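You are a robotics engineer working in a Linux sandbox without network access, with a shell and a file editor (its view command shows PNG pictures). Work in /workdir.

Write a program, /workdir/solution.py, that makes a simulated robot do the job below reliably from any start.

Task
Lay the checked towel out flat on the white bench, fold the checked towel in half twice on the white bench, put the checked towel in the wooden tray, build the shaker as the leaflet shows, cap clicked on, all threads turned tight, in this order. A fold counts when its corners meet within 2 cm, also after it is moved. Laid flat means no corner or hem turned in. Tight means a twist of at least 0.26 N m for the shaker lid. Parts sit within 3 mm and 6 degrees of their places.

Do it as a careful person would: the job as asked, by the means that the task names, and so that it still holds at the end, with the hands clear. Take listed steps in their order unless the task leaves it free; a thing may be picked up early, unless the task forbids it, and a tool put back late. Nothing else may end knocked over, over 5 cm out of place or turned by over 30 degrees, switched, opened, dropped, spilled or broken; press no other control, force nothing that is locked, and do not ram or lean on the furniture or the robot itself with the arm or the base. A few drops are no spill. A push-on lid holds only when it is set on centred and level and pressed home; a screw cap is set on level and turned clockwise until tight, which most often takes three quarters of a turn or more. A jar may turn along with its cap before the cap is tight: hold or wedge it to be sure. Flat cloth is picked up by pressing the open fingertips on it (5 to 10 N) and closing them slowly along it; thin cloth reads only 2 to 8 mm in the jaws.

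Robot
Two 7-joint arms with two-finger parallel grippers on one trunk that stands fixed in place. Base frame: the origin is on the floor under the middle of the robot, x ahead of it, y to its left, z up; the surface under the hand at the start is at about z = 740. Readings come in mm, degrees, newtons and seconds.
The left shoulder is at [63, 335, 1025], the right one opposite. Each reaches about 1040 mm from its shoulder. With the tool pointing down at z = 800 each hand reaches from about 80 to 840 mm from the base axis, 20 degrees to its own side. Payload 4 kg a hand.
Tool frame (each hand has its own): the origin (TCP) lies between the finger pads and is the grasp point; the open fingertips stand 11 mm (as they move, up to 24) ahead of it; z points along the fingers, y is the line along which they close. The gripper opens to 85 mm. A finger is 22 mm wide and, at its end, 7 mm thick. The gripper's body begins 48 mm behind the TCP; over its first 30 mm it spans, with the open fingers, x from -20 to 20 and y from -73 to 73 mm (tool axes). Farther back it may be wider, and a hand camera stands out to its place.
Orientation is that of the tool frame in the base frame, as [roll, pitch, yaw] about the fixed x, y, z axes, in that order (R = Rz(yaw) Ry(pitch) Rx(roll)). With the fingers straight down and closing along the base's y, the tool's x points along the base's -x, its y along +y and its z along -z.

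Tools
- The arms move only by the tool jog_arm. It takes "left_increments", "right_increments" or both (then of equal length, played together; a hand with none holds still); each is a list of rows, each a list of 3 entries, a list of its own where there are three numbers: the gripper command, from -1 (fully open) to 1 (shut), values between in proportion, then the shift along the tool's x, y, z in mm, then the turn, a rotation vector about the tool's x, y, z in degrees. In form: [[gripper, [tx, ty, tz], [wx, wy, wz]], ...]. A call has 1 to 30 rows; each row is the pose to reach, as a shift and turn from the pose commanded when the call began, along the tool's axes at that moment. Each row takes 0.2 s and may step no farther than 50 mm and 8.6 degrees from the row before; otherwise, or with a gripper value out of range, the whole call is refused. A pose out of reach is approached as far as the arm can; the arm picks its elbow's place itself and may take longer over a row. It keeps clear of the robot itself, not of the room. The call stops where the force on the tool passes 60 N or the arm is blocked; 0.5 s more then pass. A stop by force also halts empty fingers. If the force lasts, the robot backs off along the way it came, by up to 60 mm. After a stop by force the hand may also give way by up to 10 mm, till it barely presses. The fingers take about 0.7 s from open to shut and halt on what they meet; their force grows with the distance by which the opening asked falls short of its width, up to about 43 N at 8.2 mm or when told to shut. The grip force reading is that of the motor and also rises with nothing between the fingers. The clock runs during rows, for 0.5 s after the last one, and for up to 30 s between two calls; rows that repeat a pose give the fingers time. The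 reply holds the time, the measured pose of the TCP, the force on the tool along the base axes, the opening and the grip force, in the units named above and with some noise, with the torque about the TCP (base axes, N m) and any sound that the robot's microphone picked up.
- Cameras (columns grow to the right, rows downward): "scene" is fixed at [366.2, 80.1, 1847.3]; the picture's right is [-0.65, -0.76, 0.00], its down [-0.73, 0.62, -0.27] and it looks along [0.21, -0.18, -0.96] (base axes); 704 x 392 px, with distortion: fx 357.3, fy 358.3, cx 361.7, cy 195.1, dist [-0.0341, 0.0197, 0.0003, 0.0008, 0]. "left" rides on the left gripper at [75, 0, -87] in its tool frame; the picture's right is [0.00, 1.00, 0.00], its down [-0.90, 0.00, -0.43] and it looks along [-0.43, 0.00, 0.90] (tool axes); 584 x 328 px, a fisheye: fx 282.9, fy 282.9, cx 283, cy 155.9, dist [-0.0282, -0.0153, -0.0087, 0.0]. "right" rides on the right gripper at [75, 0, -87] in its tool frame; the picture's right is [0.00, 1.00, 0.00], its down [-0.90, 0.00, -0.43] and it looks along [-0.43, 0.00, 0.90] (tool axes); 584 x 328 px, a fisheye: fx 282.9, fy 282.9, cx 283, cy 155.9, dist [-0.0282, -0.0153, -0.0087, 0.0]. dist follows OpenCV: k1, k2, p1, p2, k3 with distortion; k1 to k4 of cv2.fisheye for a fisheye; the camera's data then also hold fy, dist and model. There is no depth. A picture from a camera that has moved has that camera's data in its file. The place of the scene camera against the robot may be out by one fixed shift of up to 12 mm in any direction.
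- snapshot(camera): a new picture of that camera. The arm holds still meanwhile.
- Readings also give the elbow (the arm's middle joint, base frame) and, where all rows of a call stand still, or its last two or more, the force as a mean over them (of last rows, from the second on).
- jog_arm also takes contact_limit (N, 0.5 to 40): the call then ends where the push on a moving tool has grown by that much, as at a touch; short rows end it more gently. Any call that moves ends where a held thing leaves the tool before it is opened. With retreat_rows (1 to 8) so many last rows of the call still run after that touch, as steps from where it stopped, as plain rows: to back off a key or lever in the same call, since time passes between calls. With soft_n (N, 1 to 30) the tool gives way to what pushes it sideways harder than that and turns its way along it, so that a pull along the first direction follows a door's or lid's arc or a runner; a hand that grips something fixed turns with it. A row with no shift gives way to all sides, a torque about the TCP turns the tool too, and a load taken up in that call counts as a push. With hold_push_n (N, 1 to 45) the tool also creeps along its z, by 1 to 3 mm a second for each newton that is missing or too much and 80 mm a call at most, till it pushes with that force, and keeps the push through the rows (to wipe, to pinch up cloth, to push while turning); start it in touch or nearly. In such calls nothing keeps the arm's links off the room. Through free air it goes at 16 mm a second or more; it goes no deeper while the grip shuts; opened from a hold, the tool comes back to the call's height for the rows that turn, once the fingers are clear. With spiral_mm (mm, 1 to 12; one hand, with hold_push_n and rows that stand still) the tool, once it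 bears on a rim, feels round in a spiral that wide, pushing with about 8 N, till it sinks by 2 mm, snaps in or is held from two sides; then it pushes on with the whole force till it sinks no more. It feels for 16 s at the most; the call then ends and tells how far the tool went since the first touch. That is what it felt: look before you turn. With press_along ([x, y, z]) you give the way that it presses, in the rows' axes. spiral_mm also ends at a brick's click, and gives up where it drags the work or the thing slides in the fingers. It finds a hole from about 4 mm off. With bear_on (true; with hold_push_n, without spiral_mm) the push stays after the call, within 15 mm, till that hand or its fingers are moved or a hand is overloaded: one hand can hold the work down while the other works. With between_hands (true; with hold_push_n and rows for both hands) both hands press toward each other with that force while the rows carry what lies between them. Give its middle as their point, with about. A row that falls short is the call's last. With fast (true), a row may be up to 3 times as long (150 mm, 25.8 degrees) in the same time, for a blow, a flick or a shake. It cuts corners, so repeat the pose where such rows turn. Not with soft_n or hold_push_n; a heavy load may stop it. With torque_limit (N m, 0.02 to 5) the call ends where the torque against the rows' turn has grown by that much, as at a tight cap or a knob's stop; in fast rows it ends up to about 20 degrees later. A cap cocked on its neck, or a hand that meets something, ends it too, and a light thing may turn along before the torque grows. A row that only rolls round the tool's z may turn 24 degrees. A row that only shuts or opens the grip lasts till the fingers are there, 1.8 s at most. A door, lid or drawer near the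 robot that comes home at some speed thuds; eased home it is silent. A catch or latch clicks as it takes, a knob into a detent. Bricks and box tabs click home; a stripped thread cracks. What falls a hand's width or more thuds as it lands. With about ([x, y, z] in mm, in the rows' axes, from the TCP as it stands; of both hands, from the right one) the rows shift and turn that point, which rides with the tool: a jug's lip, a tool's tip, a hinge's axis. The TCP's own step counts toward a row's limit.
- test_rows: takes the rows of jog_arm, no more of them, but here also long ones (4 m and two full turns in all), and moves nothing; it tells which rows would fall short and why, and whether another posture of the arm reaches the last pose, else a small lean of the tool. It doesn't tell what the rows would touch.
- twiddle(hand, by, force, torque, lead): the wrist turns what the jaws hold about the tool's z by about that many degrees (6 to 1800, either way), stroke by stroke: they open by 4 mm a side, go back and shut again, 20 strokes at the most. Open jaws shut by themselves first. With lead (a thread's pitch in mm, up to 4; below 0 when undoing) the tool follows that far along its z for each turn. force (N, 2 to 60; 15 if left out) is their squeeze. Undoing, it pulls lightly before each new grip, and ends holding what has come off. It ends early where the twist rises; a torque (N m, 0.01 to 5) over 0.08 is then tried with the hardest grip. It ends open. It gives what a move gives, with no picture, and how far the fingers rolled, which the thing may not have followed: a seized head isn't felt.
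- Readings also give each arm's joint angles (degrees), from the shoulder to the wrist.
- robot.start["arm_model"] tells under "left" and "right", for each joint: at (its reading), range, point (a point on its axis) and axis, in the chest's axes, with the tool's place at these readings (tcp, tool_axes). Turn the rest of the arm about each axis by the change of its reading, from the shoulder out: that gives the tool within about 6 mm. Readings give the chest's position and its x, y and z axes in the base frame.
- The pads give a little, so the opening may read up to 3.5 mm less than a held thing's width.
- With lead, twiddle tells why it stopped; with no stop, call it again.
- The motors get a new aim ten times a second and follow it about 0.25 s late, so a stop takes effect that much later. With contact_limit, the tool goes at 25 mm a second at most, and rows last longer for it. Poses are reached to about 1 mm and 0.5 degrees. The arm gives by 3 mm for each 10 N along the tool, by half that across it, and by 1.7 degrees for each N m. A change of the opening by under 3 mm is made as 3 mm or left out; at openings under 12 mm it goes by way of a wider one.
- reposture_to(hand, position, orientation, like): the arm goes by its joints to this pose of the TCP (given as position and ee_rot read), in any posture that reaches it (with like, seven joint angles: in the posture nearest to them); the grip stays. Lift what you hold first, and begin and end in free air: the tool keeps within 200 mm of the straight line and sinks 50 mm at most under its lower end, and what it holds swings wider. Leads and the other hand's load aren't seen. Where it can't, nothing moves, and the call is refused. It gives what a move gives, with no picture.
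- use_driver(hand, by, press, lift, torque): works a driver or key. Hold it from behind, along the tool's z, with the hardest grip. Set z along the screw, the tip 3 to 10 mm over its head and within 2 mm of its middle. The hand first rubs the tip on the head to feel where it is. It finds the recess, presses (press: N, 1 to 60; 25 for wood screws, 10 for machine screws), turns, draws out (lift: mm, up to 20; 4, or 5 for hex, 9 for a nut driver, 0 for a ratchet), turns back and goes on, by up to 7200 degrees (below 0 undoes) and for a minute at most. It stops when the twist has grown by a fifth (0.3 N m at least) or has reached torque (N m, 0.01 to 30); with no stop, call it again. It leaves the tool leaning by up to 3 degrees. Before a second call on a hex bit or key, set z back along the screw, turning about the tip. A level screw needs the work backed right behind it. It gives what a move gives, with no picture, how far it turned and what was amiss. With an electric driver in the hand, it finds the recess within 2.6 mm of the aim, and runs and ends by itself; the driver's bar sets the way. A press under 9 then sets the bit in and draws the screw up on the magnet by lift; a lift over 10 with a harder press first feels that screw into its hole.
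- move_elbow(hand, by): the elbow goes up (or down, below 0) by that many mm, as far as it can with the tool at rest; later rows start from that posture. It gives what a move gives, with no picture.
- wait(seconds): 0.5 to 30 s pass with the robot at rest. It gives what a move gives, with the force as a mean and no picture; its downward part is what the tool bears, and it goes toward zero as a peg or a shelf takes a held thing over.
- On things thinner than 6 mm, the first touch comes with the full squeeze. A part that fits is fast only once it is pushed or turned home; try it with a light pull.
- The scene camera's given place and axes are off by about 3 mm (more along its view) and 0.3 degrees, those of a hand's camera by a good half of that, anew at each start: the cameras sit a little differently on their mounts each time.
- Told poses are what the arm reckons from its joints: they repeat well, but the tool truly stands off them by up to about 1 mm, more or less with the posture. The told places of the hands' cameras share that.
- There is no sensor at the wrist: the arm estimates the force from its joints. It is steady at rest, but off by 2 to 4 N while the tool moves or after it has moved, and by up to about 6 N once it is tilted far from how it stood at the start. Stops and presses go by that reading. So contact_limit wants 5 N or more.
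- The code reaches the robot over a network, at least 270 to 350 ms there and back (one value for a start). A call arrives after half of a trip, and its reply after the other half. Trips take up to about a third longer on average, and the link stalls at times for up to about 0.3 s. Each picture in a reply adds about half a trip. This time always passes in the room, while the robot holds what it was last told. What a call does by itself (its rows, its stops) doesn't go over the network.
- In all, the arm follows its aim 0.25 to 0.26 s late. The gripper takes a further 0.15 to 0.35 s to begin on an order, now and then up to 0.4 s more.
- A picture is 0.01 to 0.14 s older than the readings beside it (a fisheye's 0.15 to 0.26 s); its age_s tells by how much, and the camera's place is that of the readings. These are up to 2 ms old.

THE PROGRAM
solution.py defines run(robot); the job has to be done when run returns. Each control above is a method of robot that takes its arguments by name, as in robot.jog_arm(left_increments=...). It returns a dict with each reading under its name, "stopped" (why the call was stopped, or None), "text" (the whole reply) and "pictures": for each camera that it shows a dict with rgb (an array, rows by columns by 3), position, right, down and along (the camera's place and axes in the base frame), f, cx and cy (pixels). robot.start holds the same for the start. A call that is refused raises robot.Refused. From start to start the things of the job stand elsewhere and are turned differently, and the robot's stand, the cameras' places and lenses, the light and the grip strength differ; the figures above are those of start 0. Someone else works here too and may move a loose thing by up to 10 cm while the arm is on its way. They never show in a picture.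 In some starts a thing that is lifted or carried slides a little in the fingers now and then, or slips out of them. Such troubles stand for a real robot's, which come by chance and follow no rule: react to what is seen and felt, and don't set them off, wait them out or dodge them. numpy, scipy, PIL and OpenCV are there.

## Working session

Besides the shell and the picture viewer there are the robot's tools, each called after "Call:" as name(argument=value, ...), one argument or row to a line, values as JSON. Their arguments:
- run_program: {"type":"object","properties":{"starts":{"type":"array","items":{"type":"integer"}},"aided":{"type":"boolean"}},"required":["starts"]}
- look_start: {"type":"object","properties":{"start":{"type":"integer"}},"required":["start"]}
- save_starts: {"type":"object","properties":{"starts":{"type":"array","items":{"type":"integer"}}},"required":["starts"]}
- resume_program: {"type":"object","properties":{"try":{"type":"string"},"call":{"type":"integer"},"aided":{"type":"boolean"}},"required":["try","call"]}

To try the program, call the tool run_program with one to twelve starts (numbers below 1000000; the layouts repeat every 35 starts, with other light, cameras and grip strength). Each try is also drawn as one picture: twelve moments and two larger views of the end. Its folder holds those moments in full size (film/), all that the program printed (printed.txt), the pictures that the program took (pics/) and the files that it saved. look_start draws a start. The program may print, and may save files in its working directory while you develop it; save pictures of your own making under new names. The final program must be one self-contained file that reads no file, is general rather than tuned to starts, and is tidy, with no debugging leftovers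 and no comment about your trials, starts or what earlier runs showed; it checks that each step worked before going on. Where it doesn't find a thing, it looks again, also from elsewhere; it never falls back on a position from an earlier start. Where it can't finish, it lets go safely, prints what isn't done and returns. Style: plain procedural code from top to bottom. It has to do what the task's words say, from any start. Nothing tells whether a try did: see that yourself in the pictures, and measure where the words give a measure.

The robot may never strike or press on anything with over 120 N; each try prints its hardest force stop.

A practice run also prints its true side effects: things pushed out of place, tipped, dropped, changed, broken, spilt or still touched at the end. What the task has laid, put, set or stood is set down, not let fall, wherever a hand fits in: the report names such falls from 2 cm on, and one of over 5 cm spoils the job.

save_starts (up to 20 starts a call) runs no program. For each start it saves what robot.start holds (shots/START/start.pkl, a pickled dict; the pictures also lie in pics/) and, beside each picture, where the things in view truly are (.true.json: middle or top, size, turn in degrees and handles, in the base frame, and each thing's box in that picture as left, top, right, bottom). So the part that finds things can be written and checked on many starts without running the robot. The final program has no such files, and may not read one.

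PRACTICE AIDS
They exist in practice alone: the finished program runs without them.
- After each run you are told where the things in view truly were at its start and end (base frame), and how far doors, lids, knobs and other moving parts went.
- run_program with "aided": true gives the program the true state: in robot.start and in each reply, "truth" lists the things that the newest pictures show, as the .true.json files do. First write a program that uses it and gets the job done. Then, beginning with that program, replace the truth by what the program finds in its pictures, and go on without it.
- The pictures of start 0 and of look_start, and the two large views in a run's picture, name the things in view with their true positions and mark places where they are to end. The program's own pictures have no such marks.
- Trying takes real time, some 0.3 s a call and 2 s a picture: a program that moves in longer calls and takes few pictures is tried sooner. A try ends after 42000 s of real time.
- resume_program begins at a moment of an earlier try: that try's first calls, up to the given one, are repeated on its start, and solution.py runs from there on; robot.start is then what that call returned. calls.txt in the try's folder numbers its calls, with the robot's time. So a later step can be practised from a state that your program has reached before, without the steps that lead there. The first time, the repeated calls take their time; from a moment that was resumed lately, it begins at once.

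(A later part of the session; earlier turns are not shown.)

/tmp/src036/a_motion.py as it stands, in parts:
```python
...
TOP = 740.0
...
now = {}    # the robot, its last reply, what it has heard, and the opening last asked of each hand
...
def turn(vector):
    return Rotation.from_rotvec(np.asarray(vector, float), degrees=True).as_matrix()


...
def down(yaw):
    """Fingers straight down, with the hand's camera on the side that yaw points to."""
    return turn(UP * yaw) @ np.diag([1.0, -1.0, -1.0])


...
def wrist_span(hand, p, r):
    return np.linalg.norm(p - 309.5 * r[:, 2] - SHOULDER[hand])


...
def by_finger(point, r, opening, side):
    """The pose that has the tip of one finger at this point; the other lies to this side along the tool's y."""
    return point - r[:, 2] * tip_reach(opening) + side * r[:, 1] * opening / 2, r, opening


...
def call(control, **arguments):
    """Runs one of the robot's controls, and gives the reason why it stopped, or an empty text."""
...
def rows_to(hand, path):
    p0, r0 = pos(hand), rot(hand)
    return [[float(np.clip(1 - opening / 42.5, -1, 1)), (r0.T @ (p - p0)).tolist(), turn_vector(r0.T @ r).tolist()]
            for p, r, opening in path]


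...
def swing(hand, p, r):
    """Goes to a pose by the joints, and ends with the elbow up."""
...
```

```bash
cd /workdir; for s in 17 1035 1045; do echo == $s; grep -E "scene|grip_overhang|overhang|TW (under|t pushed|missed)" runs/037_start$s/log.txt | cut -c1-260 | head -50; done
```

```text
== 17
1 t 3.1 l [429.5, 200.7, 1080.1] [-180, 0, -120] F [0.1, 1.3, -0.7] gap 85.2 0.1 q [19, 11, 0, 88, 0, 81, 101] el [138, 309, 1438] find_scene/swing 
    >> scene [ 437. -198.] 228.6 [670, 686] (array([467.36442207, 129.90901174]), np.float64(12.0))
61 t 166.7 l [228.0, -49.8, 819.1] [152, 11, -5] F [2.4, 0.7, -2.0] gap 85.2 0.1 q [40, 32, -7, 128, -72, 26, 25] el [235, 188, 1380] <genexpr>/grip_overhang 
62 t 168.0 l [215.5, -49.8, 776.4] [152, 11, -5] F [3.6, 0.0, 0.4] gap 85.2 0.0 q [37, 40, -13, 130, -94, 20, 48] el [277, 171, 1348] <genexpr>/grip_overhang 
63 t 171.0 l [199.0, -49.9, 728.3] [152, 11, -5] F [1.7, -1.3, 0.3] gap 85.2 0.1 q [46, 48, -4, 132, -117, 27, 71] el [280, 111, 1309] <genexpr>/grip_overhang 
64 t 173.3 l [214.3, -92.0, 776.2] [152, 10, -6] F [2.7, 0.4, -1.6] gap 85.2 0.1 q [37, 42, -21, 124, -84, 12, 35] el [290, 165, 1336] <genexpr>/grip_overhang 
   TW under 65 [[223, -49, 778], [217, -343, 741], [218, -352, 742], [218, -53, 776]] 0.53 778.0
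66 t 177.7 l [218.2, -58.3, 769.7] [151, 11, -6] F [1.0, -1.1, 4.0] gap 3.3 40.7 q [32, 43, -20, 128, -97, 15, 53] el [305, 183, 1334] <genexpr>/grip_overhang 
    >> overhang 3.3
   TW t pushed 107 [[220, -228, 756], [213, -212, 740], [212, -220, 742], [218, -235, 746]] 0.25 775.0
   TW t pushed 109 [[207, -228, 747], [203, -212, 734], [203, -220, 735], [207, -235, 741]] 0.25 775.0
110 t 262.6 l [219.8, -203.8, 820.1] [-150, -4, -93] F [-0.1, 0.4, -1.3] gap 85.2 0.2 q [90, 45, 2, 93, 43, 44, -30] el [63, 32, 1322] take_packet/grip_overhang 
111 t 263.8 l [219.5, -210.2, 778.6] [-150, -4, -93] F [-1.9, 0.1, -1.5] gap 85.2 0.0 q [91, 50, 4, 92, 44, 41, -33] el [57, 7, 1295] take_packet/grip_overhang 
112 t 265.8 l [219.3, -213.4, 756.9] [-150, -4, -93] F [-1.5, 0.5, 0.0] gap 85.2 0.0 q [92, 53, 4, 92, 45, 39, -35] el [54, -5, 1280] take_packet/grip_overhang 
113 t 267.9 l [256.4, -209.8, 777.2] [-150, -5, -93] F [-1.7, 0.1, -1.4] gap 85.2 0.0 q [88, 50, 4, 93, 46, 38, -31] el [78, 7, 1294] take_packet/grip_overhang 
   TW under 114 [[218, -226, 777], [226, -201, 749], [212, -215, 771], [215, -233, 771]] 0.25 777.0
115 t 272.9 l [218.0, -209.3, 770.0] [-150, -5, -92] F [0.3, 1.7, 2.5] gap 3.9 41.1 q [92, 51, 4, 93, 45, 39, -35] el [54, 4, 1290] take_packet/grip_overhang 
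    >> overhang 3.9
   TW missed 116 [[215, -224, 779], [228, -199, 750], [214, -213, 775], [215, -232, 776]] 0.25 779.0
117 t 277.9 l [238.4, -214.1, 748.0] [-150, -4, -93] F [-0.6, 0.4, -1.1] gap 85.2 0.0 q [90, 54, 5, 92, 46, 37, -34] el [64, -10, 1273] take_packet/grip_overhang 
   TW t pushed 120 [[198, -225, 725], [221, -205, 716], [202, -217, 720], [201, -235, 722]] 0.26 773.0
121 t 282.8 l [207.1, -201.6, 820.0] [-150, -4, -93] F [-2.1, -0.9, -1.1] gap 85.2 0.1 q [92, 45, 2, 94, 43, 45, -31] el [55, 33, 1323] take_packet/grip_overhang 
122 t 283.8 l [208.1, -206.8, 778.9] [-150, -4, -93] F [-0.9, -0.2, -1.7] gap 85.2 0.0 q [93, 50, 4, 94, 45, 41, -35] el [50, 9, 1297] take_packet/grip_overhang 
123 t 284.9 l [208.0, -207.5, 773.3] [-150, -4, -93] F [-0.4, 1.5, -1.9] gap 85.2 0.1 q [93, 50, 4, 94, 45, 40, -35] el [50, 6, 1294] take_packet/grip_overhang 
124 t 287.1 l [247.5, -206.9, 777.5] [-150, -4, -93] F [-0.2, 0.7, -0.3] gap 85.2 0.0 q [88, 50, 4, 93, 46, 38, -32] el [74, 8, 1296] take_packet/grip_overhang 
   TW under 125 [[213, -217, 729], [223, -206, 712], [207, -216, 714], [205, -235, 719]] 0.26 772.0
126 t 291.6 l [208.0, -206.1, 767.8] [-150, -5, -92] F [-1.1, 0.0, 0.8] gap 2.4 41.1 q [93, 51, 4, 94, 45, 39, -36] el [50, 4, 1291] take_packet/grip_overhang 
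    >> overhang 2.4
   TW missed 127 [[214, -228, 726], [234, -212, 699], [216, -219, 694], [207, -236, 696]] 0.23 764.0
128 t 296.6 l [234.9, -210.5, 750.3] [-150, -4, -93] F [-0.7, 1.3, 0.7] gap 85.2 0.0 q [91, 53, 5, 93, 47, 37, -35] el [61, -7, 1276] take_packet/grip_overhang 
   TW t pushed 130 [[211, -215, 680], [235, -211, 694], [218, -222, 689], [212, -236, 690]] 0.23 764.0
   TW t pushed 132 [[211, -215, 680], [235, -211, 694], [218, -222, 689], [212, -236, 690]] 0.23 764.0
   TW t pushed 134 [[211, -215, 680], [235, -211, 694], [218, -222, 689], [212, -236, 690]] 0.23 764.0
136 t 306.2 l [208.0, -201.9, 820.6] [-150, -4, -92] F [0.8, 0.7, -1.5] gap 85.2 0.0 q [91, 45, 1, 94, 43, 45, -31] el [59, 34, 1324] take_packet/grip_overhang 
137 t 307.2 l [208.0, -208.1, 778.8] [-150, -4, -92] F [-1.1, 1.5, -0.9] gap 85.2 0.1 q [92, 50, 3, 93, 45, 41, -35] el [53, 9, 1297] take_packet/grip_overhang 
138 t 308.4 l [207.6, -208.4, 774.1] [-150, -4, -92] F [-1.2, 1.6, -0.3] gap 85.2 0.0 q [92, 50, 3, 93, 45, 40, -35] el [52, 7, 1294] take_packet/grip_overhang 
139 t 310.5 l [247.3, -208.2, 777.3] [-150, -4, -92] F [-1.5, 1.5, -0.3] gap 85.2 0.1 q [88, 50, 4, 93, 46, 39, -32] el [74, 7, 1295] take_packet/grip_overhang 
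   TW under 140 [[211, -215, 678], [236, -212, 691], [218, -223, 687], [211, -237, 688]] 0.22 765.0
141 t 315.0 l [208.4, -206.0, 767.2] [-150, -5, -92] F [-0.4, 0.5, 0.5] gap 0.0 33.3 q [93, 51, 4, 94, 46, 39, -36] el [50, 4, 1291] take_packet/grip_overhang 
    >> overhang 0.0
   TW missed 142 [[210, -216, 677], [235, -213, 691], [217, -224, 687], [210, -237, 688]] 0.23 765.0
143 t 320.1 l [222.4, -211.5, 750.5] [-150, -4, -93] F [-1.0, 1.6, -2.0] gap 85.2 0.1 q [92, 53, 4, 92, 46, 38, -36] el [56, -7, 1276] take_packet/grip_overhang 
   TW t pushed 145 [[210, -216, 677], [235, -213, 691], [217, -224, 687], [210, -237, 688]] 0.23 765.0
146 t 323.1 l [208.5, -203.8, 819.3] [-150, -4, -92] F [-0.1, 0.1, -0.8] gap 85.2 0.0 q [92, 45, 2, 94, 44, 45, -32] el [58, 32, 1322] take_packet/grip_overhang 
147 t 324.2 l [207.3, -209.4, 778.9] [-150, -4, -93] F [0.5, 1.0, -0.3] gap 85.2 0.0 q [92, 50, 3, 93, 45, 41, -35] el [52, 8, 1296] take_packet/grip_overhang 
148 t 325.4 l [207.4, -209.4, 774.3] [-150, -4, -93] F [0.0, 1.7, 0.1] gap 85.2 0.2 q [93, 50, 3, 93, 45, 41, -36] el [51, 6, 1293] take_packet/grip_overhang 
149 t 327.6 l [247.2, -209.6, 776.9] [-150, -4, -93] F [-0.7, -0.5, -0.7] gap 85.2 0.0 q [88, 50, 3, 93, 46, 39, -32] el [75, 7, 1294] take_packet/grip_overhang 
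   TW under 150 [[210, -216, 677], [235, -213, 691], [217, -224, 687], [209, -237, 688]] 0.23 765.0
151 t 332.0 l [208.0, -209.1, 767.3] [-150, -4, -92] F [0.0, 1.0, -0.8] gap 0.0 32.9 q [92, 51, 3, 93, 45, 41, -36] el [52, 2, 1288] take_packet/grip_overhang 
    >> overhang 0.0
== 1035
1 t 2.9 l [430.1, 200.3, 1080.5] [-180, 0, -120] F [-0.5, -1.2, 0.6] gap 85.1 0.0 q [21, 11, 3, 88, 0, 81, 101] el [137, 306, 1438] find_scene/swing 
    >> scene [ 439. -146.] 231.4 [655, 646] (array([465.11736534, 149.98732259]), np.float64(-3.0))
58 t 154.2 l [233.9, -10.7, 818.7] [151, 14, -7] F [-1.3, 0.5, -0.5] gap 85.1 0.0 q [33, 33, -6, 129, -66, 31, 27] el [252, 210, 1380] <genexpr>/grip_overhang 
59 t 155.3 l [219.2, -10.7, 777.1] [151, 14, -7] F [-1.0, -0.5, 0.1] gap 85.1 0.0 q [25, 42, -20, 132, -81, 18, 44] el [314, 219, 1342] <genexpr>/grip_overhang 
60 t 158.3 l [199.2, -10.0, 726.9] [151, 14, -7] F [-0.2, 0.3, 2.3] gap 85.1 0.1 q [32, 50, -13, 134, -113, 23, 77] el [333, 164, 1299] <genexpr>/grip_overhang 
61 t 160.9 l [216.9, -53.2, 776.5] [151, 13, -7] F [0.3, -0.1, -1.7] gap 85.1 0.0 q [27, 44, -25, 127, -77, 14, 34] el [320, 204, 1331] <genexpr>/grip_overhang 
   TW under 62 [[234, -5, 783], [219, -295, 741], [221, -305, 741], [230, -11, 782]] 0.53 783.0
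63 t 165.8 l [221.5, -18.0, 768.8] [151, 13, -8] F [0.4, -1.3, 1.2] gap 2.9 40.9 q [21, 45, -27, 130, -78, 13, 42] el [336, 230, 1326] <genexpr>/grip_overhang 
    >> overhang 2.9
   TW t pushed 107 [[228, -192, 745], [208, -159, 740], [209, -168, 740], [217, -192, 741]] 0.26 782.0
   TW t pushed 109 [[209, -192, 741], [205, -160, 712], [202, -169, 716], [203, -193, 730]] 0.26 782.0
110 t 245.0 l [226.6, -174.4, 820.5] [-150, 0, -90] F [-0.9, 0.1, -0.3] gap 85.1 0.1 q [89, 45, 1, 94, 40, 48, -27] el [69, 34, 1324] take_packet/grip_overhang 
111 t 246.0 l [226.3, -173.8, 778.0] [-150, 0, -90] F [-0.3, -0.1, -0.7] gap 85.1 0.1 q [90, 49, 3, 95, 42, 44, -31] el [64, 11, 1300] take_packet/grip_overhang 
112 t 248.1 l [227.3, -173.6, 750.4] [-150, 0, -90] F [0.1, -0.9, -0.2] gap 85.1 0.1 q [91, 52, 4, 95, 44, 41, -34] el [61, -3, 1282] take_packet/grip_overhang 
113 t 250.3 l [258.5, -174.1, 778.1] [-150, 0, -90] F [-1.2, -0.8, -1.2] gap 85.1 0.0 q [87, 49, 4, 94, 44, 42, -30] el [81, 11, 1299] take_packet/grip_overhang 
   TW under 114 [[224, -188, 784], [212, -161, 711], [229, -170, 737], [222, -194, 760]] 0.25 784.0
115 t 254.7 l [222.8, -174.7, 769.6] [-150, 0, -90] F [0.6, -1.4, 5.4] gap 4.8 40.4 q [91, 50, 3, 94, 42, 44, -33] el [59, 5, 1292] take_packet/grip_overhang 
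    >> overhang 4.8
== 1045
1 t 3.0 l [429.8, 200.1, 1080.1] [-180, 0, -120] F [-0.4, -1.4, -1.4] gap 85.2 0.0 q [18, 11, -2, 88, 0, 81, 100] el [139, 311, 1438] find_scene/swing 
    >> scene [439. -94.] 229.2 [650, 650] (array([417.27440706, 213.69179786]), np.float64(-12.0))
78 t 207.0 l [239.6, 42.7, 817.8] [150, 18, -10] F [1.4, 1.4, -0.4] gap 85.2 0.1 q [25, 34, -3, 129, -57, 39, 30] el [274, 234, 1374] <genexpr>/grip_overhang 
79 t 208.3 l [218.0, 42.9, 776.6] [150, 18, -10] F [0.3, -0.4, -0.5] gap 85.2 0.0 q [24, 41, -7, 134, -70, 31, 44] el [313, 223, 1344] <genexpr>/grip_overhang 
80 t 211.6 l [189.2, 43.4, 727.9] [150, 18, -10] F [1.4, 1.0, -0.7] gap 85.2 0.0 q [24, 51, -12, 137, -96, 25, 72] el [361, 205, 1291] <genexpr>/grip_overhang 
81 t 213.8 l [216.7, 1.3, 775.7] [150, 18, -10] F [2.3, 2.8, -0.2] gap 85.2 0.1 q [28, 42, -10, 129, -70, 29, 37] el [310, 203, 1339] <genexpr>/grip_overhang 
   TW under 82 [[241, 59, 772], [215, -244, 741], [217, -256, 740], [224, 49, 777]] 0.52 777.0
83 t 218.4 l [220.4, 34.4, 766.8] [151, 18, -10] F [0.3, 1.2, 2.2] gap 2.4 36.6 q [23, 43, -10, 132, -71, 28, 44] el [326, 223, 1333] <genexpr>/grip_overhang 
    >> overhang 2.4
   TW t pushed 123 [[206, -130, 742], [202, -107, 729], [203, -121, 731], [202, -125, 736]] 0.27 768.0
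   TW t pushed 125 [[206, -131, 742], [202, -107, 729], [203, -122, 731], [202, -125, 735]] 0.26 767.0
   TW t pushed 127 [[201, -130, 733], [204, -107, 715], [203, -121, 719], [200, -126, 724]] 0.25 767.0
128 t 300.4 l [223.5, -109.5, 820.5] [-150, 0, -90] F [-1.9, -1.4, -0.5] gap 85.2 0.0 q [91, 39, 3, 108, 46, 42, -36] el [62, 64, 1351] take_packet/grip_overhang 
129 t 301.4 l [224.3, -110.6, 778.6] [-150, 0, -90] F [1.9, -1.3, -1.4] gap 85.2 0.2 q [92, 44, 5, 108, 49, 37, -41] el [54, 35, 1325] take_packet/grip_overhang 
130 t 303.4 l [224.6, -109.2, 750.5] [-150, 0, -90] F [1.5, -1.1, 1.3] gap 85.2 0.1 q [93, 48, 7, 109, 51, 33, -44] el [47, 17, 1306] take_packet/grip_overhang 
131 t 305.7 l [256.9, -109.9, 777.5] [-150, 0, -90] F [1.6, -0.5, -0.5] gap 85.2 0.1 q [88, 45, 5, 108, 50, 36, -37] el [77, 34, 1324] take_packet/grip_overhang 
   TW under 132 [[211, -129, 777], [215, -109, 717], [226, -121, 739], [225, -127, 749]] 0.25 777.0
133 t 310.9 l [217.8, -110.8, 768.9] [-150, 0, -90] F [-0.4, -1.9, 3.2] gap 10.8 32.2 q [93, 46, 5, 108, 49, 36, -43] el [49, 29, 1319] take_packet/grip_overhang 
    >> overhang 10.8
   TW missed 134 [[205, -128, 782], [216, -106, 703], [214, -123, 738], [224, -125, 750]] 0.25 782.0
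135 t 316.0 l [238.4, -109.1, 749.3] [-150, 0, -90] F [-0.9, -2.2, -0.2] gap 85.2 0.0 q [91, 48, 6, 108, 51, 33, -42] el [60, 16, 1305] take_packet/grip_overhang 
   TW t pushed 138 [[196, -129, 717], [212, -106, 699], [210, -119, 706], [211, -127, 709]] 0.25 765.0
139 t 320.9 l [211.4, -105.9, 819.7] [-150, 0, -90] F [1.1, -2.6, 0.5] gap 85.2 0.1 q [91, 39, 1, 108, 45, 43, -36] el [61, 65, 1351] take_packet/grip_overhang 
140 t 322.0 l [211.9, -106.8, 778.8] [-150, 0, -90] F [-0.7, -1.7, 0.1] gap 85.2 0.1 q [92, 44, 3, 108, 48, 38, -41] el [53, 36, 1326] take_packet/grip_overhang 
141 t 323.4 l [211.4, -106.2, 771.1] [-150, 0, -90] F [2.0, -1.1, 0.0] gap 85.2 0.1 q [93, 45, 4, 108, 49, 38, -42] el [52, 32, 1321] take_packet/grip_overhang 
142 t 325.6 l [250.2, -105.4, 777.3] [-150, 0, -90] F [1.0, -0.9, 0.1] gap 85.2 0.2 q [88, 44, 5, 109, 51, 35, -40] el [73, 36, 1326] take_packet/grip_overhang 
   TW under 143 [[203, -131, 727], [215, -106, 698], [214, -119, 705], [215, -128, 707]] 0.25 764.0
144 t 330.8 l [211.7, -106.5, 767.5] [-150, 0, -90] F [-0.3, -2.3, 1.1] gap 0.0 28.2 q [92, 46, 3, 109, 51, 38, -44] el [54, 29, 1319] take_packet/grip_overhang 
    >> overhang 0.0
   TW missed 145 [[197, -127, 715], [212, -106, 698], [210, -119, 705], [210, -129, 708]] 0.25 764.0
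146 t 335.9 l [224.7, -105.6, 750.6] [-150, 0, -90] F [1.1, -1.2, -0.1] gap 85.2 0.1 q [92, 48, 5, 109, 53, 34, -46] el [56, 18, 1308] take_packet/grip_overhang 
   TW t pushed 148 [[199, -127, 708], [214, -105, 696], [212, -118, 702], [212, -128, 705]] 0.25 764.0
149 t 339.3 l [204.9, -104.4, 820.0] [-150, 0, -90] F [0.8, -1.5, 1.2] gap 85.2 0.1 q [91, 39, -1, 108, 47, 44, -39] el [62, 66, 1352] take_packet/grip_overhang 
150 t 340.3 l [206.3, -103.8, 778.0] [-150, 0, -90] F [1.8, -1.9, 0.8] gap 85.2 0.1 q [92, 44, 2, 109, 50, 39, -44] el [54, 37, 1327] take_packet/grip_overhang 
151 t 341.6 l [206.2, -103.6, 775.1] [-150, 0, -90] F [3.0, -1.1, -0.1] gap 85.2 0.1 q [92, 44, 2, 109, 51, 38, -45] el [54, 36, 1325] take_packet/grip_overhang 
152 t 343.9 l [244.2, -103.3, 777.9] [-150, 0, -90] F [-0.2, -1.4, 0.4] gap 85.2 0.1 q [88, 44, 3, 109, 52, 36, -41] el [76, 38, 1327] take_packet/grip_overhang 
   TW under 153 [[200, -126, 708], [214, -105, 696], [213, -118, 702], [212, -128, 704]] 0.25 764.0
154 t 348.4 l [206.4, -104.1, 766.9] [-150, 0, -90] F [-0.1, -1.7, 0.6] gap 0.0 27.2 q [92, 46, 2, 109, 51, 38, -46] el [52, 29, 1319] take_packet/grip_overhang 
    >> overhang 0.0
   TW missed 155 [[199, -127, 708], [214, -105, 696], [212, -118, 702], [212, -128, 705]] 0.25 764.0
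156 t 353.6 l [238.2, -104.3, 752.4] [-150, 0, -90] F [0.2, -2.1, -0.3] gap 85.2 0.1 q [90, 47, 4, 109, 54, 34, -45] el [67, 20, 1309] take_packet/grip_overhang stopped in row 20 (left hand): the arm was blocked (arm near the robot's body); the commanded pose 
    !! TROUBLE an arm met something on its way ['dev_run', 'put_in_tray', 'take_packet', 'grip_overhang', 'play', 'call']
```

```bash
cd /workdir; cat > /tmp/probe.py <<'EOF'

LOG = open("log.txt", "w")
def log(*a): print(*a, file=LOG, flush=True)
def log_reply(*a): pass
def test(hand, path):
    rep = now["robot"].test_rows(**{hand + "_increments": rows_to(hand, path)})
    return rep["text"].replace("\n", " | ")[:420]
def run(robot):
    now.update(robot=robot, reply=robot.start, heard="", left=85, right=85)
    if now["reply"]["right_joint angles"][1] < 0 or now["reply"]["right_elbow"][1] < -450:
        call("move_elbow", hand="right", by=120)
    swing("right", [500, -400, 1000], down(0))
    for y in (-140, -210):
        r = turn([0, -30, 0]) @ down(-90)
        swing("left", [225, y, 870], r)
        for slope in (30, 34, 38, 42):
            r = turn([0, -slope, 0]) @ down(-90)
            side = np.sign(r[0, 1])
            for opening in (85, 72):
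                for x in (205, 213, 221):
                    t = math.tan(math.radians(slope))
                    zs = [40, 10, 0, -10, -15, -20, -25, -30, -35, -40]
                    path = [by_finger(np.array([x - t * (min(z, 10) + 30), y, TOP + z]), r, opening, side) for z in zs]
                    log(y, slope, opening, x, test("left", path))
    for y in (-50, 0, 45, 80):
        for pitch in (12, 15, 18):
            r = turn([-28, 0, 0]) @ turn([0, pitch, 0]) @ down(0)
            if pitch == 12:
                swing("left", [260, y + 20, 880], turn([-28, 0, 0]) @ turn([0, 22, 0]) @ down(0))
            inward = np.array([0, -1.0]); place = np.array([214, y])
            side = np.sign(r[:2, 1] @ inward)
            drift = 1.3 * (r[:2, 2] - inward * (r[:2, 2] @ inward)) / -r[2, 2]
            pose = lambda s, z, g=85: by_finger(np.r_[place + inward * s + drift * (TOP + 8 - z), z], r, g, side)
            path = [pose(-16, TOP + 50), pose(-16, TOP + 8)] + [pose(*w) for w in [(-16, TOP - 41), (16, TOP - 40), (16, TOP - 25), (19, TOP - 8), (26, TOP + 7)]] + [pose(35, TOP + 7, 0)]
            log("corner", y, pitch, [round(wrist_span("left", p, r)) for p, r, _ in path], test("left", path))
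EOF
cat src/a_motion.py /tmp/probe.py > solution.py; python3 -c "import ast;ast.parse(open('solution.py').read())"
```

```text
(no output)
```

Call:
run_program(
  starts=[17],
  aided=true,
)

```text
start 17: the program ran to its end; ended at 46 s after 67 calls; force stops 0; side effects: none; picture: runs/038_start17/film.png
truly, at the start (base frame, mm): checked towel middle [454.0, -220.0, 743.0], its own corners [[247.0, -57.0, 744.0], [486.0, -229.0, 743.0], [623.0, -398.0, 741.0], [388.0, -203.0, 742.0]], 57% lying open; white bench top [580.0, 110.0, 740.0], turned -90.0 degrees; linen tray top [469.0, 131.0, 746.0], turned -78.0 degrees; shaker bottle middle [495.0, -505.0, 823.0], turned -90.0 degrees; wire mixing ball middle [315.0, -424.0, 768.0], turned -90.0 degrees; strainer middle [596.0, -502.0, 759.0], turned -90.0 degrees; carry ring middle [404.0, -509.0, 752.0], turned -90.0 degrees; shaker lid middle [307.0, -508.0, 767.0], turned -90.0 degrees; spout cap middle [628.0, -424.0, 750.0], turned -145.0 degrees; grey draining board middle [405.0, -467.0, 746.0], turned -90.0 degrees; wooden tray middle [469.0, 131.0, 752.0], turned -78.0 degrees
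truly, at the end (base frame, mm): checked towel middle [454.0, -220.0, 743.0], its own corners [[247.0, -57.0, 744.0], [486.0, -229.0, 743.0], [623.0, -398.0, 741.0], [388.0, -203.0, 742.0]], 57% lying open; white bench top [580.0, 110.0, 740.0], turned -90.0 degrees; linen tray top [469.0, 131.0, 746.0], turned -78.0 degrees; shaker bottle middle [495.0, -505.0, 823.0], turned -90.0 degrees; wire mixing ball middle [315.0, -424.0, 768.0], turned -90.0 degrees; strainer middle [596.0, -502.0, 759.0], turned -90.0 degrees; carry ring middle [404.0, -509.0, 752.0], turned -90.0 degrees; shaker lid middle [307.0, -508.0, 767.0], turned -90.0 degrees; spout cap middle [628.0, -424.0, 750.0], turned -145.0 degrees; wooden tray middle [469.0, 131.0, 752.0], turned -78.0 degrees; grey draining board middle [405.0, -467.0, 746.0], turned -90.0 degrees; pink t-shirt middle [421.0, 383.0, 773.0], its own corners (two of the hem, then the upper outer ends) [[416.0, 385.0, 768.0], [420.0, 357.0, 741.0], [439.0, 432.0, 741.0], [465.0, 284.0, 741.0]], the middle of its top edge [493.0, 373.0, 742.0], 18% lying open; shaker leaflet middle [785.0, -276.0, 873.0], turned -92.0 degrees
```

```bash
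cd /workdir; cut -c1-330 runs/038_start17/log.txt
```

```text
-140 30 85 205 left hand would fall short: row 7, 8, 9, 10 (row 7: the arm would meet the robot's body; short by 5.0 mm and 0.0 degrees; no clear posture reaches the last pose from here; it does with the tool turned by [0.0, 15.0, 0.0] degrees about the base axes)
-140 30 85 213 left hand would fall short: row 7, 8, 9, 10 (row 7: the arm would meet the robot's body; short by 5.0 mm and 0.0 degrees; no clear posture reaches the last pose from here; it does with the tool turned by [-9.0, 11.0, -5.0] degrees about the base axes)
-140 30 85 221 every row is in reach
-140 30 72 205 left hand would fall short: row 6, 7, 8, 9, 10 (row 6: the arm would meet the robot's body; short by 4.0 mm and 0.0 degrees; no clear posture reaches the last pose from here; it does with the tool turned by [0.0, 15.0, 0.0] degrees about the base axes)
-140 30 72 213 left hand would fall short: row 7, 8, 9, 10 (row 7: the arm would meet the robot's body; short by 4.0 mm and 0.0 degrees; no clear posture reaches the last pose from here; it does with the tool turned by [0.0, 15.0, 0.0] degrees about the base axes)
-140 30 72 221 left hand would fall short: row 7, 8, 9, 10 (row 7: the arm would meet the robot's body; short by 4.0 mm and 0.0 degrees; no clear posture reaches the last pose from here; it does with the tool turned by [-9.0, 11.0, -5.0] degrees about the base axes)
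-140 34 85 205 left hand would fall short: row 6, 7, 8, 9, 10 (row 6: the arm would meet the robot's body; short by 4.0 mm and 0.0 degrees; no clear posture reaches the last pose from here; it does with the tool turned by [-18.0, 21.0, -12.0] degrees about the base axes)
-140 34 85 213 left hand would fall short: row 6, 7, 8, 9, 10 (row 6: the arm would meet the robot's body; short by 4.0 mm and 0.0 degrees; no clear posture reaches the last pose from here; it does with the tool turned by [-9.0, 11.0, -6.0] degrees about the base axes)
-140 34 85 221 left hand would fall short: row 7, 8, 9, 10 (row 7: the arm would meet the robot's body; short by 8.0 mm and 0.0 degrees; another posture of the arm reaches the last pose)
-140 34 72 205 left hand would fall short: row 3, 4, 5, 6, 7, 8, 9, 10 (row 3: the arm would meet the robot's body; short by 8.0 mm and 0.0 degrees; no clear posture reaches the last pose from here; it does with the tool turned by [-18.0, 21.0, -12.0] degrees about the base axes)
-140 34 72 213 left hand would fall short: row 6, 7, 8, 9, 10 (row 6: the arm would meet the robot's body; short by 3.0 mm and 0.0 degrees; no clear posture reaches the last pose from here; it does with the tool turned by [-18.0, 21.0, -12.0] degrees about the base axes)
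-140 34 72 221 left hand would fall short: row 6, 7, 8, 9, 10 (row 6: the arm would meet the robot's body; short by 3.0 mm and 0.0 degrees; no clear posture reaches the last pose from here; it does with the tool turned by [-9.0, 11.0, -6.0] degrees about the base axes)
-140 38 85 205 left hand would fall short: row 3, 4, 5, 6, 7, 8, 9, 10 (row 3: the arm would meet the robot's body; short by 6.0 mm and 0.0 degrees; no clear posture reaches the last pose from here; it does with the tool turned by [0.0, 30.0, 0.0] degrees about the base axes)
-140 38 85 213 left hand would fall short: row 6, 7, 8, 9, 10 (row 6: the arm would meet the robot's body; short by 8.0 mm and 0.0 degrees; no clear posture reaches the last pose from here; it does with the tool turned by [0.0, 15.0, 0.0] degrees about the base axes)
-140 38 85 221 left hand would fall short: row 6, 7, 8, 9, 10 (row 6: the arm would meet the robot's body; short by 8.0 mm and 0.0 degrees; no clear posture reaches the last pose from here; it does with the tool turned by [-8.0, 11.0, -7.0] degrees about the base axes)
-140 38 72 205 left hand would fall short: row 3, 4, 5, 6, 7, 8, 9, 10 (row 3: the arm would meet the robot's body; short by 9.0 mm and 0.0 degrees; no clear posture reaches the last pose from here; it does with the tool turned by [0.0, 30.0, 0.0] degrees about the base axes)
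-140 38 72 213 left hand would fall short: row 3, 4, 5, 6, 7, 8, 9, 10 (row 3: the arm would meet the robot's body; short by 6.0 mm and 0.0 degrees; no clear posture reaches the last pose from here; it does with the tool turned by [0.0, 30.0, 0.0] degrees about the base axes)
-140 38 72 221 left hand would fall short: row 6, 7, 8, 9, 10 (row 6: the arm would meet the robot's body; short by 9.0 mm and 0.0 degrees; no clear posture reaches the last pose from here; it does with the tool turned by [0.0, 15.0, 0.0] degrees about the base axes)
-140 42 85 205 left hand would fall short: row 3, 4, 5, 6, 7, 8, 9, 10 (row 3: the arm would meet the robot's body; short by 11.0 mm and 0.0 degrees; no clear posture reaches the last pose from here; it does with the tool turned by [0.0, 30.0, 0.0] degrees about the base axes)
-140 42 85 213 left hand would fall short: row 5, 6, 7, 8, 9, 10 (row 5: the arm would meet the robot's body; short by 7.0 mm and 0.0 degrees; no clear posture reaches the last pose from here; it does with the tool turned by [-16.0, 21.0, -14.0] degrees about the base axes)
-140 42 85 221 left hand would fall short: row 5, 6, 7, 8, 9, 10 (row 5: the arm would meet the robot's body; short by 7.0 mm and 0.0 degrees; no clear posture reaches the last pose from here; it does with the tool turned by [-8.0, 11.0, -7.0] degrees about the base axes)
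-140 42 72 205 left hand would fall short: row 3, 4, 5, 6, 7, 8, 9, 10 (row 3: the arm would meet the robot's body; short by 13.0 mm and 0.0 degrees; no clear posture reaches the last pose from here; it does with the tool turned by [0.0, 30.0, 0.0] degrees about the base axes)
-140 42 72 213 left hand would fall short: row 3, 4, 5, 6, 7, 8, 9, 10 (row 3: the arm would meet the robot's body; short by 12.0 mm and 0.0 degrees; no clear posture reaches the last pose from here; it does with the tool turned by [0.0, 30.0, 0.0] degrees about the base axes)
-140 42 72 221 left hand would fall short: row 5, 6, 7, 8, 9, 10 (row 5: the arm would meet the robot's body; short by 8.0 mm and 0.0 degrees; no clear posture reaches the last pose from here; it does with the tool turned by [-16.0, 21.0, -14.0] degrees about the base axes)
-210 30 85 205 left hand would fall short: row 7, 8, 9, 10 (row 7: the arm would meet the robot's body; short by 6.0 mm and 0.0 degrees; no clear posture reaches the last pose from here; it does with the tool turned by [0.0, 15.0, 0.0] degrees about the base axes)
-210 30 85 213 left hand would fall short: row 7, 8, 9, 10 (row 7: the arm would meet the robot's body; short by 6.0 mm and 0.0 degrees; no clear posture reaches the last pose from here; it does with the tool turned by [-9.0, 11.0, -5.0] degrees about the base axes)
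-210 30 85 221 every row is in reach
-210 30 72 205 left hand would fall short: row 4, 5, 6, 7, 8, 9, 10 (row 4: the arm would meet the robot's body; short by 7.0 mm and 0.0 degrees; no clear posture reaches the last pose from here; it does with the tool turned by [0.0, 15.0, 0.0] degrees about the base axes)
-210 30 72 213 left hand would fall short: row 7, 8, 9, 10 (row 7: the arm would meet the robot's body; short by 4.0 mm and 0.0 degrees; no clear posture reaches the last pose from here; it does with the tool turned by [0.0, 15.0, 0.0] degrees about the base axes)
-210 30 72 221 left hand would fall short: row 7, 8, 9, 10 (row 7: the arm would meet the robot's body; short by 4.0 mm and 0.0 degrees; no clear posture reaches the last pose from here; it does with the tool turned by [-9.0, 11.0, -5.0] degrees about the base axes)
-210 34 85 205 left hand would fall short: row 6, 7, 8, 9, 10 (row 6: the arm would meet the robot's body; short by 4.0 mm and 0.0 degrees; no clear posture reaches the last pose from here; it does with the tool turned by [-17.0, 21.0, -12.0] degrees about the base axes)
-210 34 85 213 left hand would fall short: row 6, 7, 8, 9, 10 (row 6: the arm would meet the robot's body; short by 4.0 mm and 0.0 degrees; no clear posture reaches the last pose from here; it does with the tool turned by [-9.0, 11.0, -6.0] degrees about the base axes)
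-210 34 85 221 left hand would fall short: row 6, 7, 8, 9, 10 (row 6: the arm would meet the robot's body; short by 3.0 mm and 0.0 degrees; another posture of the arm reaches the last pose)
-210 34 72 205 left hand would fall short: row 1, 2, 3, 4, 5, 6, 7, 8, 9, 10 (row 1: the arm would meet the other arm; short by 4.0 mm and 0.0 degrees; no clear posture reaches the last pose from here; it does with the tool turned by [-17.0, 21.0, -12.0] degrees about the base axes)
-210 34 72 213 left hand would fall short: row 6, 7, 8, 9, 10 (row 6: the arm would meet the robot's body; short by 4.0 mm and 0.0 degrees; no clear posture reaches the last pose from here; it does with the tool turned by [-17.0, 21.0, -12.0] degrees about the base axes)
-210 34 72 221 left hand would fall short: row 6, 7, 8, 9, 10 (row 6: the arm would meet the robot's body; short by 4.0 mm and 0.0 degrees; no clear posture reaches the last pose from here; it does with the tool turned by [-9.0, 11.0, -6.0] degrees about the base axes)
-210 38 85 205 left hand would fall short: row 1, 2, 3, 5, 6, 7, 8, 9, 10 (row 1: the arm would meet the robot's body; short by 28.0 mm and 4.0 degrees; no clear posture reaches the last pose from here; it does with the tool turned by [-17.0, 21.0, -13.0] degrees about the base axes)
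-210 38 85 213 left hand would fall short: row 2, 6, 7, 8, 9, 10 (row 2: the arm would meet the robot's body; short by 18.0 mm and 0.0 degrees; no clear posture reaches the last pose from here; it does with the tool turned by [0.0, 15.0, 0.0] degrees about the base axes)
-210 38 85 221 left hand would fall short: row 6, 7, 8, 9, 10 (row 6: the arm would meet the robot's body; short by 9.0 mm and 0.0 degrees; no clear posture reaches the last pose from here; it does with the tool turned by [-8.0, 11.0, -7.0] degrees about the base axes)
-210 38 72 205 left hand would fall short: row 1, 2, 3, 4, 5, 6, 7, 8, 9, 10 (row 1: the arm would meet the robot's body; short by 33.0 mm and 4.0 degrees; no clear posture reaches the last pose from here; it does with the tool turned by [0.0, 30.0, 0.0] degrees about the base axes)
-210 38 72 213 left hand would fall short: row 1, 2, 3, 5, 6, 7, 8, 9, 10 (row 1: the arm would meet the robot's body; short by 28.0 mm and 4.0 degrees; no clear posture reaches the last pose from here; it does with the tool turned by [0.0, 30.0, 0.0] degrees about the base axes)
-210 38 72 221 left hand would fall short: row 2, 6, 7, 8, 9, 10 (row 2: the arm would meet the robot's body; short by 17.0 mm and 0.0 degrees; no clear posture reaches the last pose from here; it does with the tool turned by [0.0, 15.0, 0.0] degrees about the base axes)
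-210 42 85 205 left hand would fall short: row 1, 2, 3, 4, 5, 6, 7, 8, 9, 10 (row 1: the arm would meet the robot's body; short by 39.0 mm and 7.0 degrees; no clear posture reaches the last pose from here; it does with the tool turned by [0.0, 30.0, 0.0] degrees about the base axes)
-210 42 85 213 left hand would fall short: row 1, 2, 3, 5, 6, 7, 8, 9, 10 (row 1: the arm would meet the robot's body; short by 40.0 mm and 8.0 degrees; no clear posture reaches the last pose from here; it does with the tool turned by [-16.0, 21.0, -14.0] degrees about the base axes)
-210 42 85 221 left hand would fall short: row 2, 3, 4, 5, 6, 7, 8, 9, 10 (row 2: the arm would meet the robot's body; short by 32.0 mm and 0.0 degrees; no clear posture reaches the last pose from here; it does with the tool turned by [-8.0, 11.0, -7.0] degrees about the base axes)
-210 42 72 205 left hand would fall short: row 1, 2, 3, 4, 5, 6, 7, 8, 9, 10 (row 1: the arm would meet the robot's body; short by 45.0 mm and 8.0 degrees; no clear posture reaches the last pose from here; it does with the tool turned by [0.0, 30.0, 0.0] degrees about the base axes)
-210 42 72 213 left hand would fall short: row 1, 2, 3, 4, 5, 6, 7, 8, 9, 10 (row 1: the arm would meet the robot's body; short by 40.0 mm and 7.0 degrees; no clear posture reaches the last pose from here; it does with the tool turned by [0.0, 30.0, 0.0] degrees about the base axes)
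-210 42 72 221 left hand would fall short: row 1, 2, 3, 5, 6, 7, 8, 9, 10 (row 1: the arm would meet the robot's body; short by 40.0 mm and 8.0 degrees; no clear posture reaches the last pose from here; it does with the tool turned by [-16.0, 21.0, -14.0] degrees about the base axes)
corner -50 12 [353, 339, 330, 356, 358, 363, 372, 346] every row is in reach
corner -50 15 [367, 351, 340, 365, 368, 374, 383, 358] every row is in reach
corner -50 18 [381, 363, 350, 374, 378, 385, 395, 371] every row is in reach
corner 0 12 [318, 303, 293, 317, 319, 324, 333, 309] every row is in reach
corner 0 15 [333, 316, 303, 326, 329, 335, 345, 323] every row is in reach
corner 0 18 [348, 329, 314, 336, 340, 347, 357, 336] every row is in reach
corner 45 12 [290, 273, 262, 284, 286, 292, 300, 279] every row is in reach
corner 45 15 [306, 287, 274, 294, 297, 304, 313, 294] every row is in reach
corner 45 18 [323, 302, 285, 305, 309, 317, 327, 309] every row is in reach
corner 80 12 [272, 254, 242, 261, 263, 269, 277, 259] every row is in reach
corner 80 15 [289, 269, 254, 272, 275, 282, 291, 275] every row is in reach
corner 80 18 [306, 284, 266, 283, 288, 295, 305, 290] every row is in reach
```

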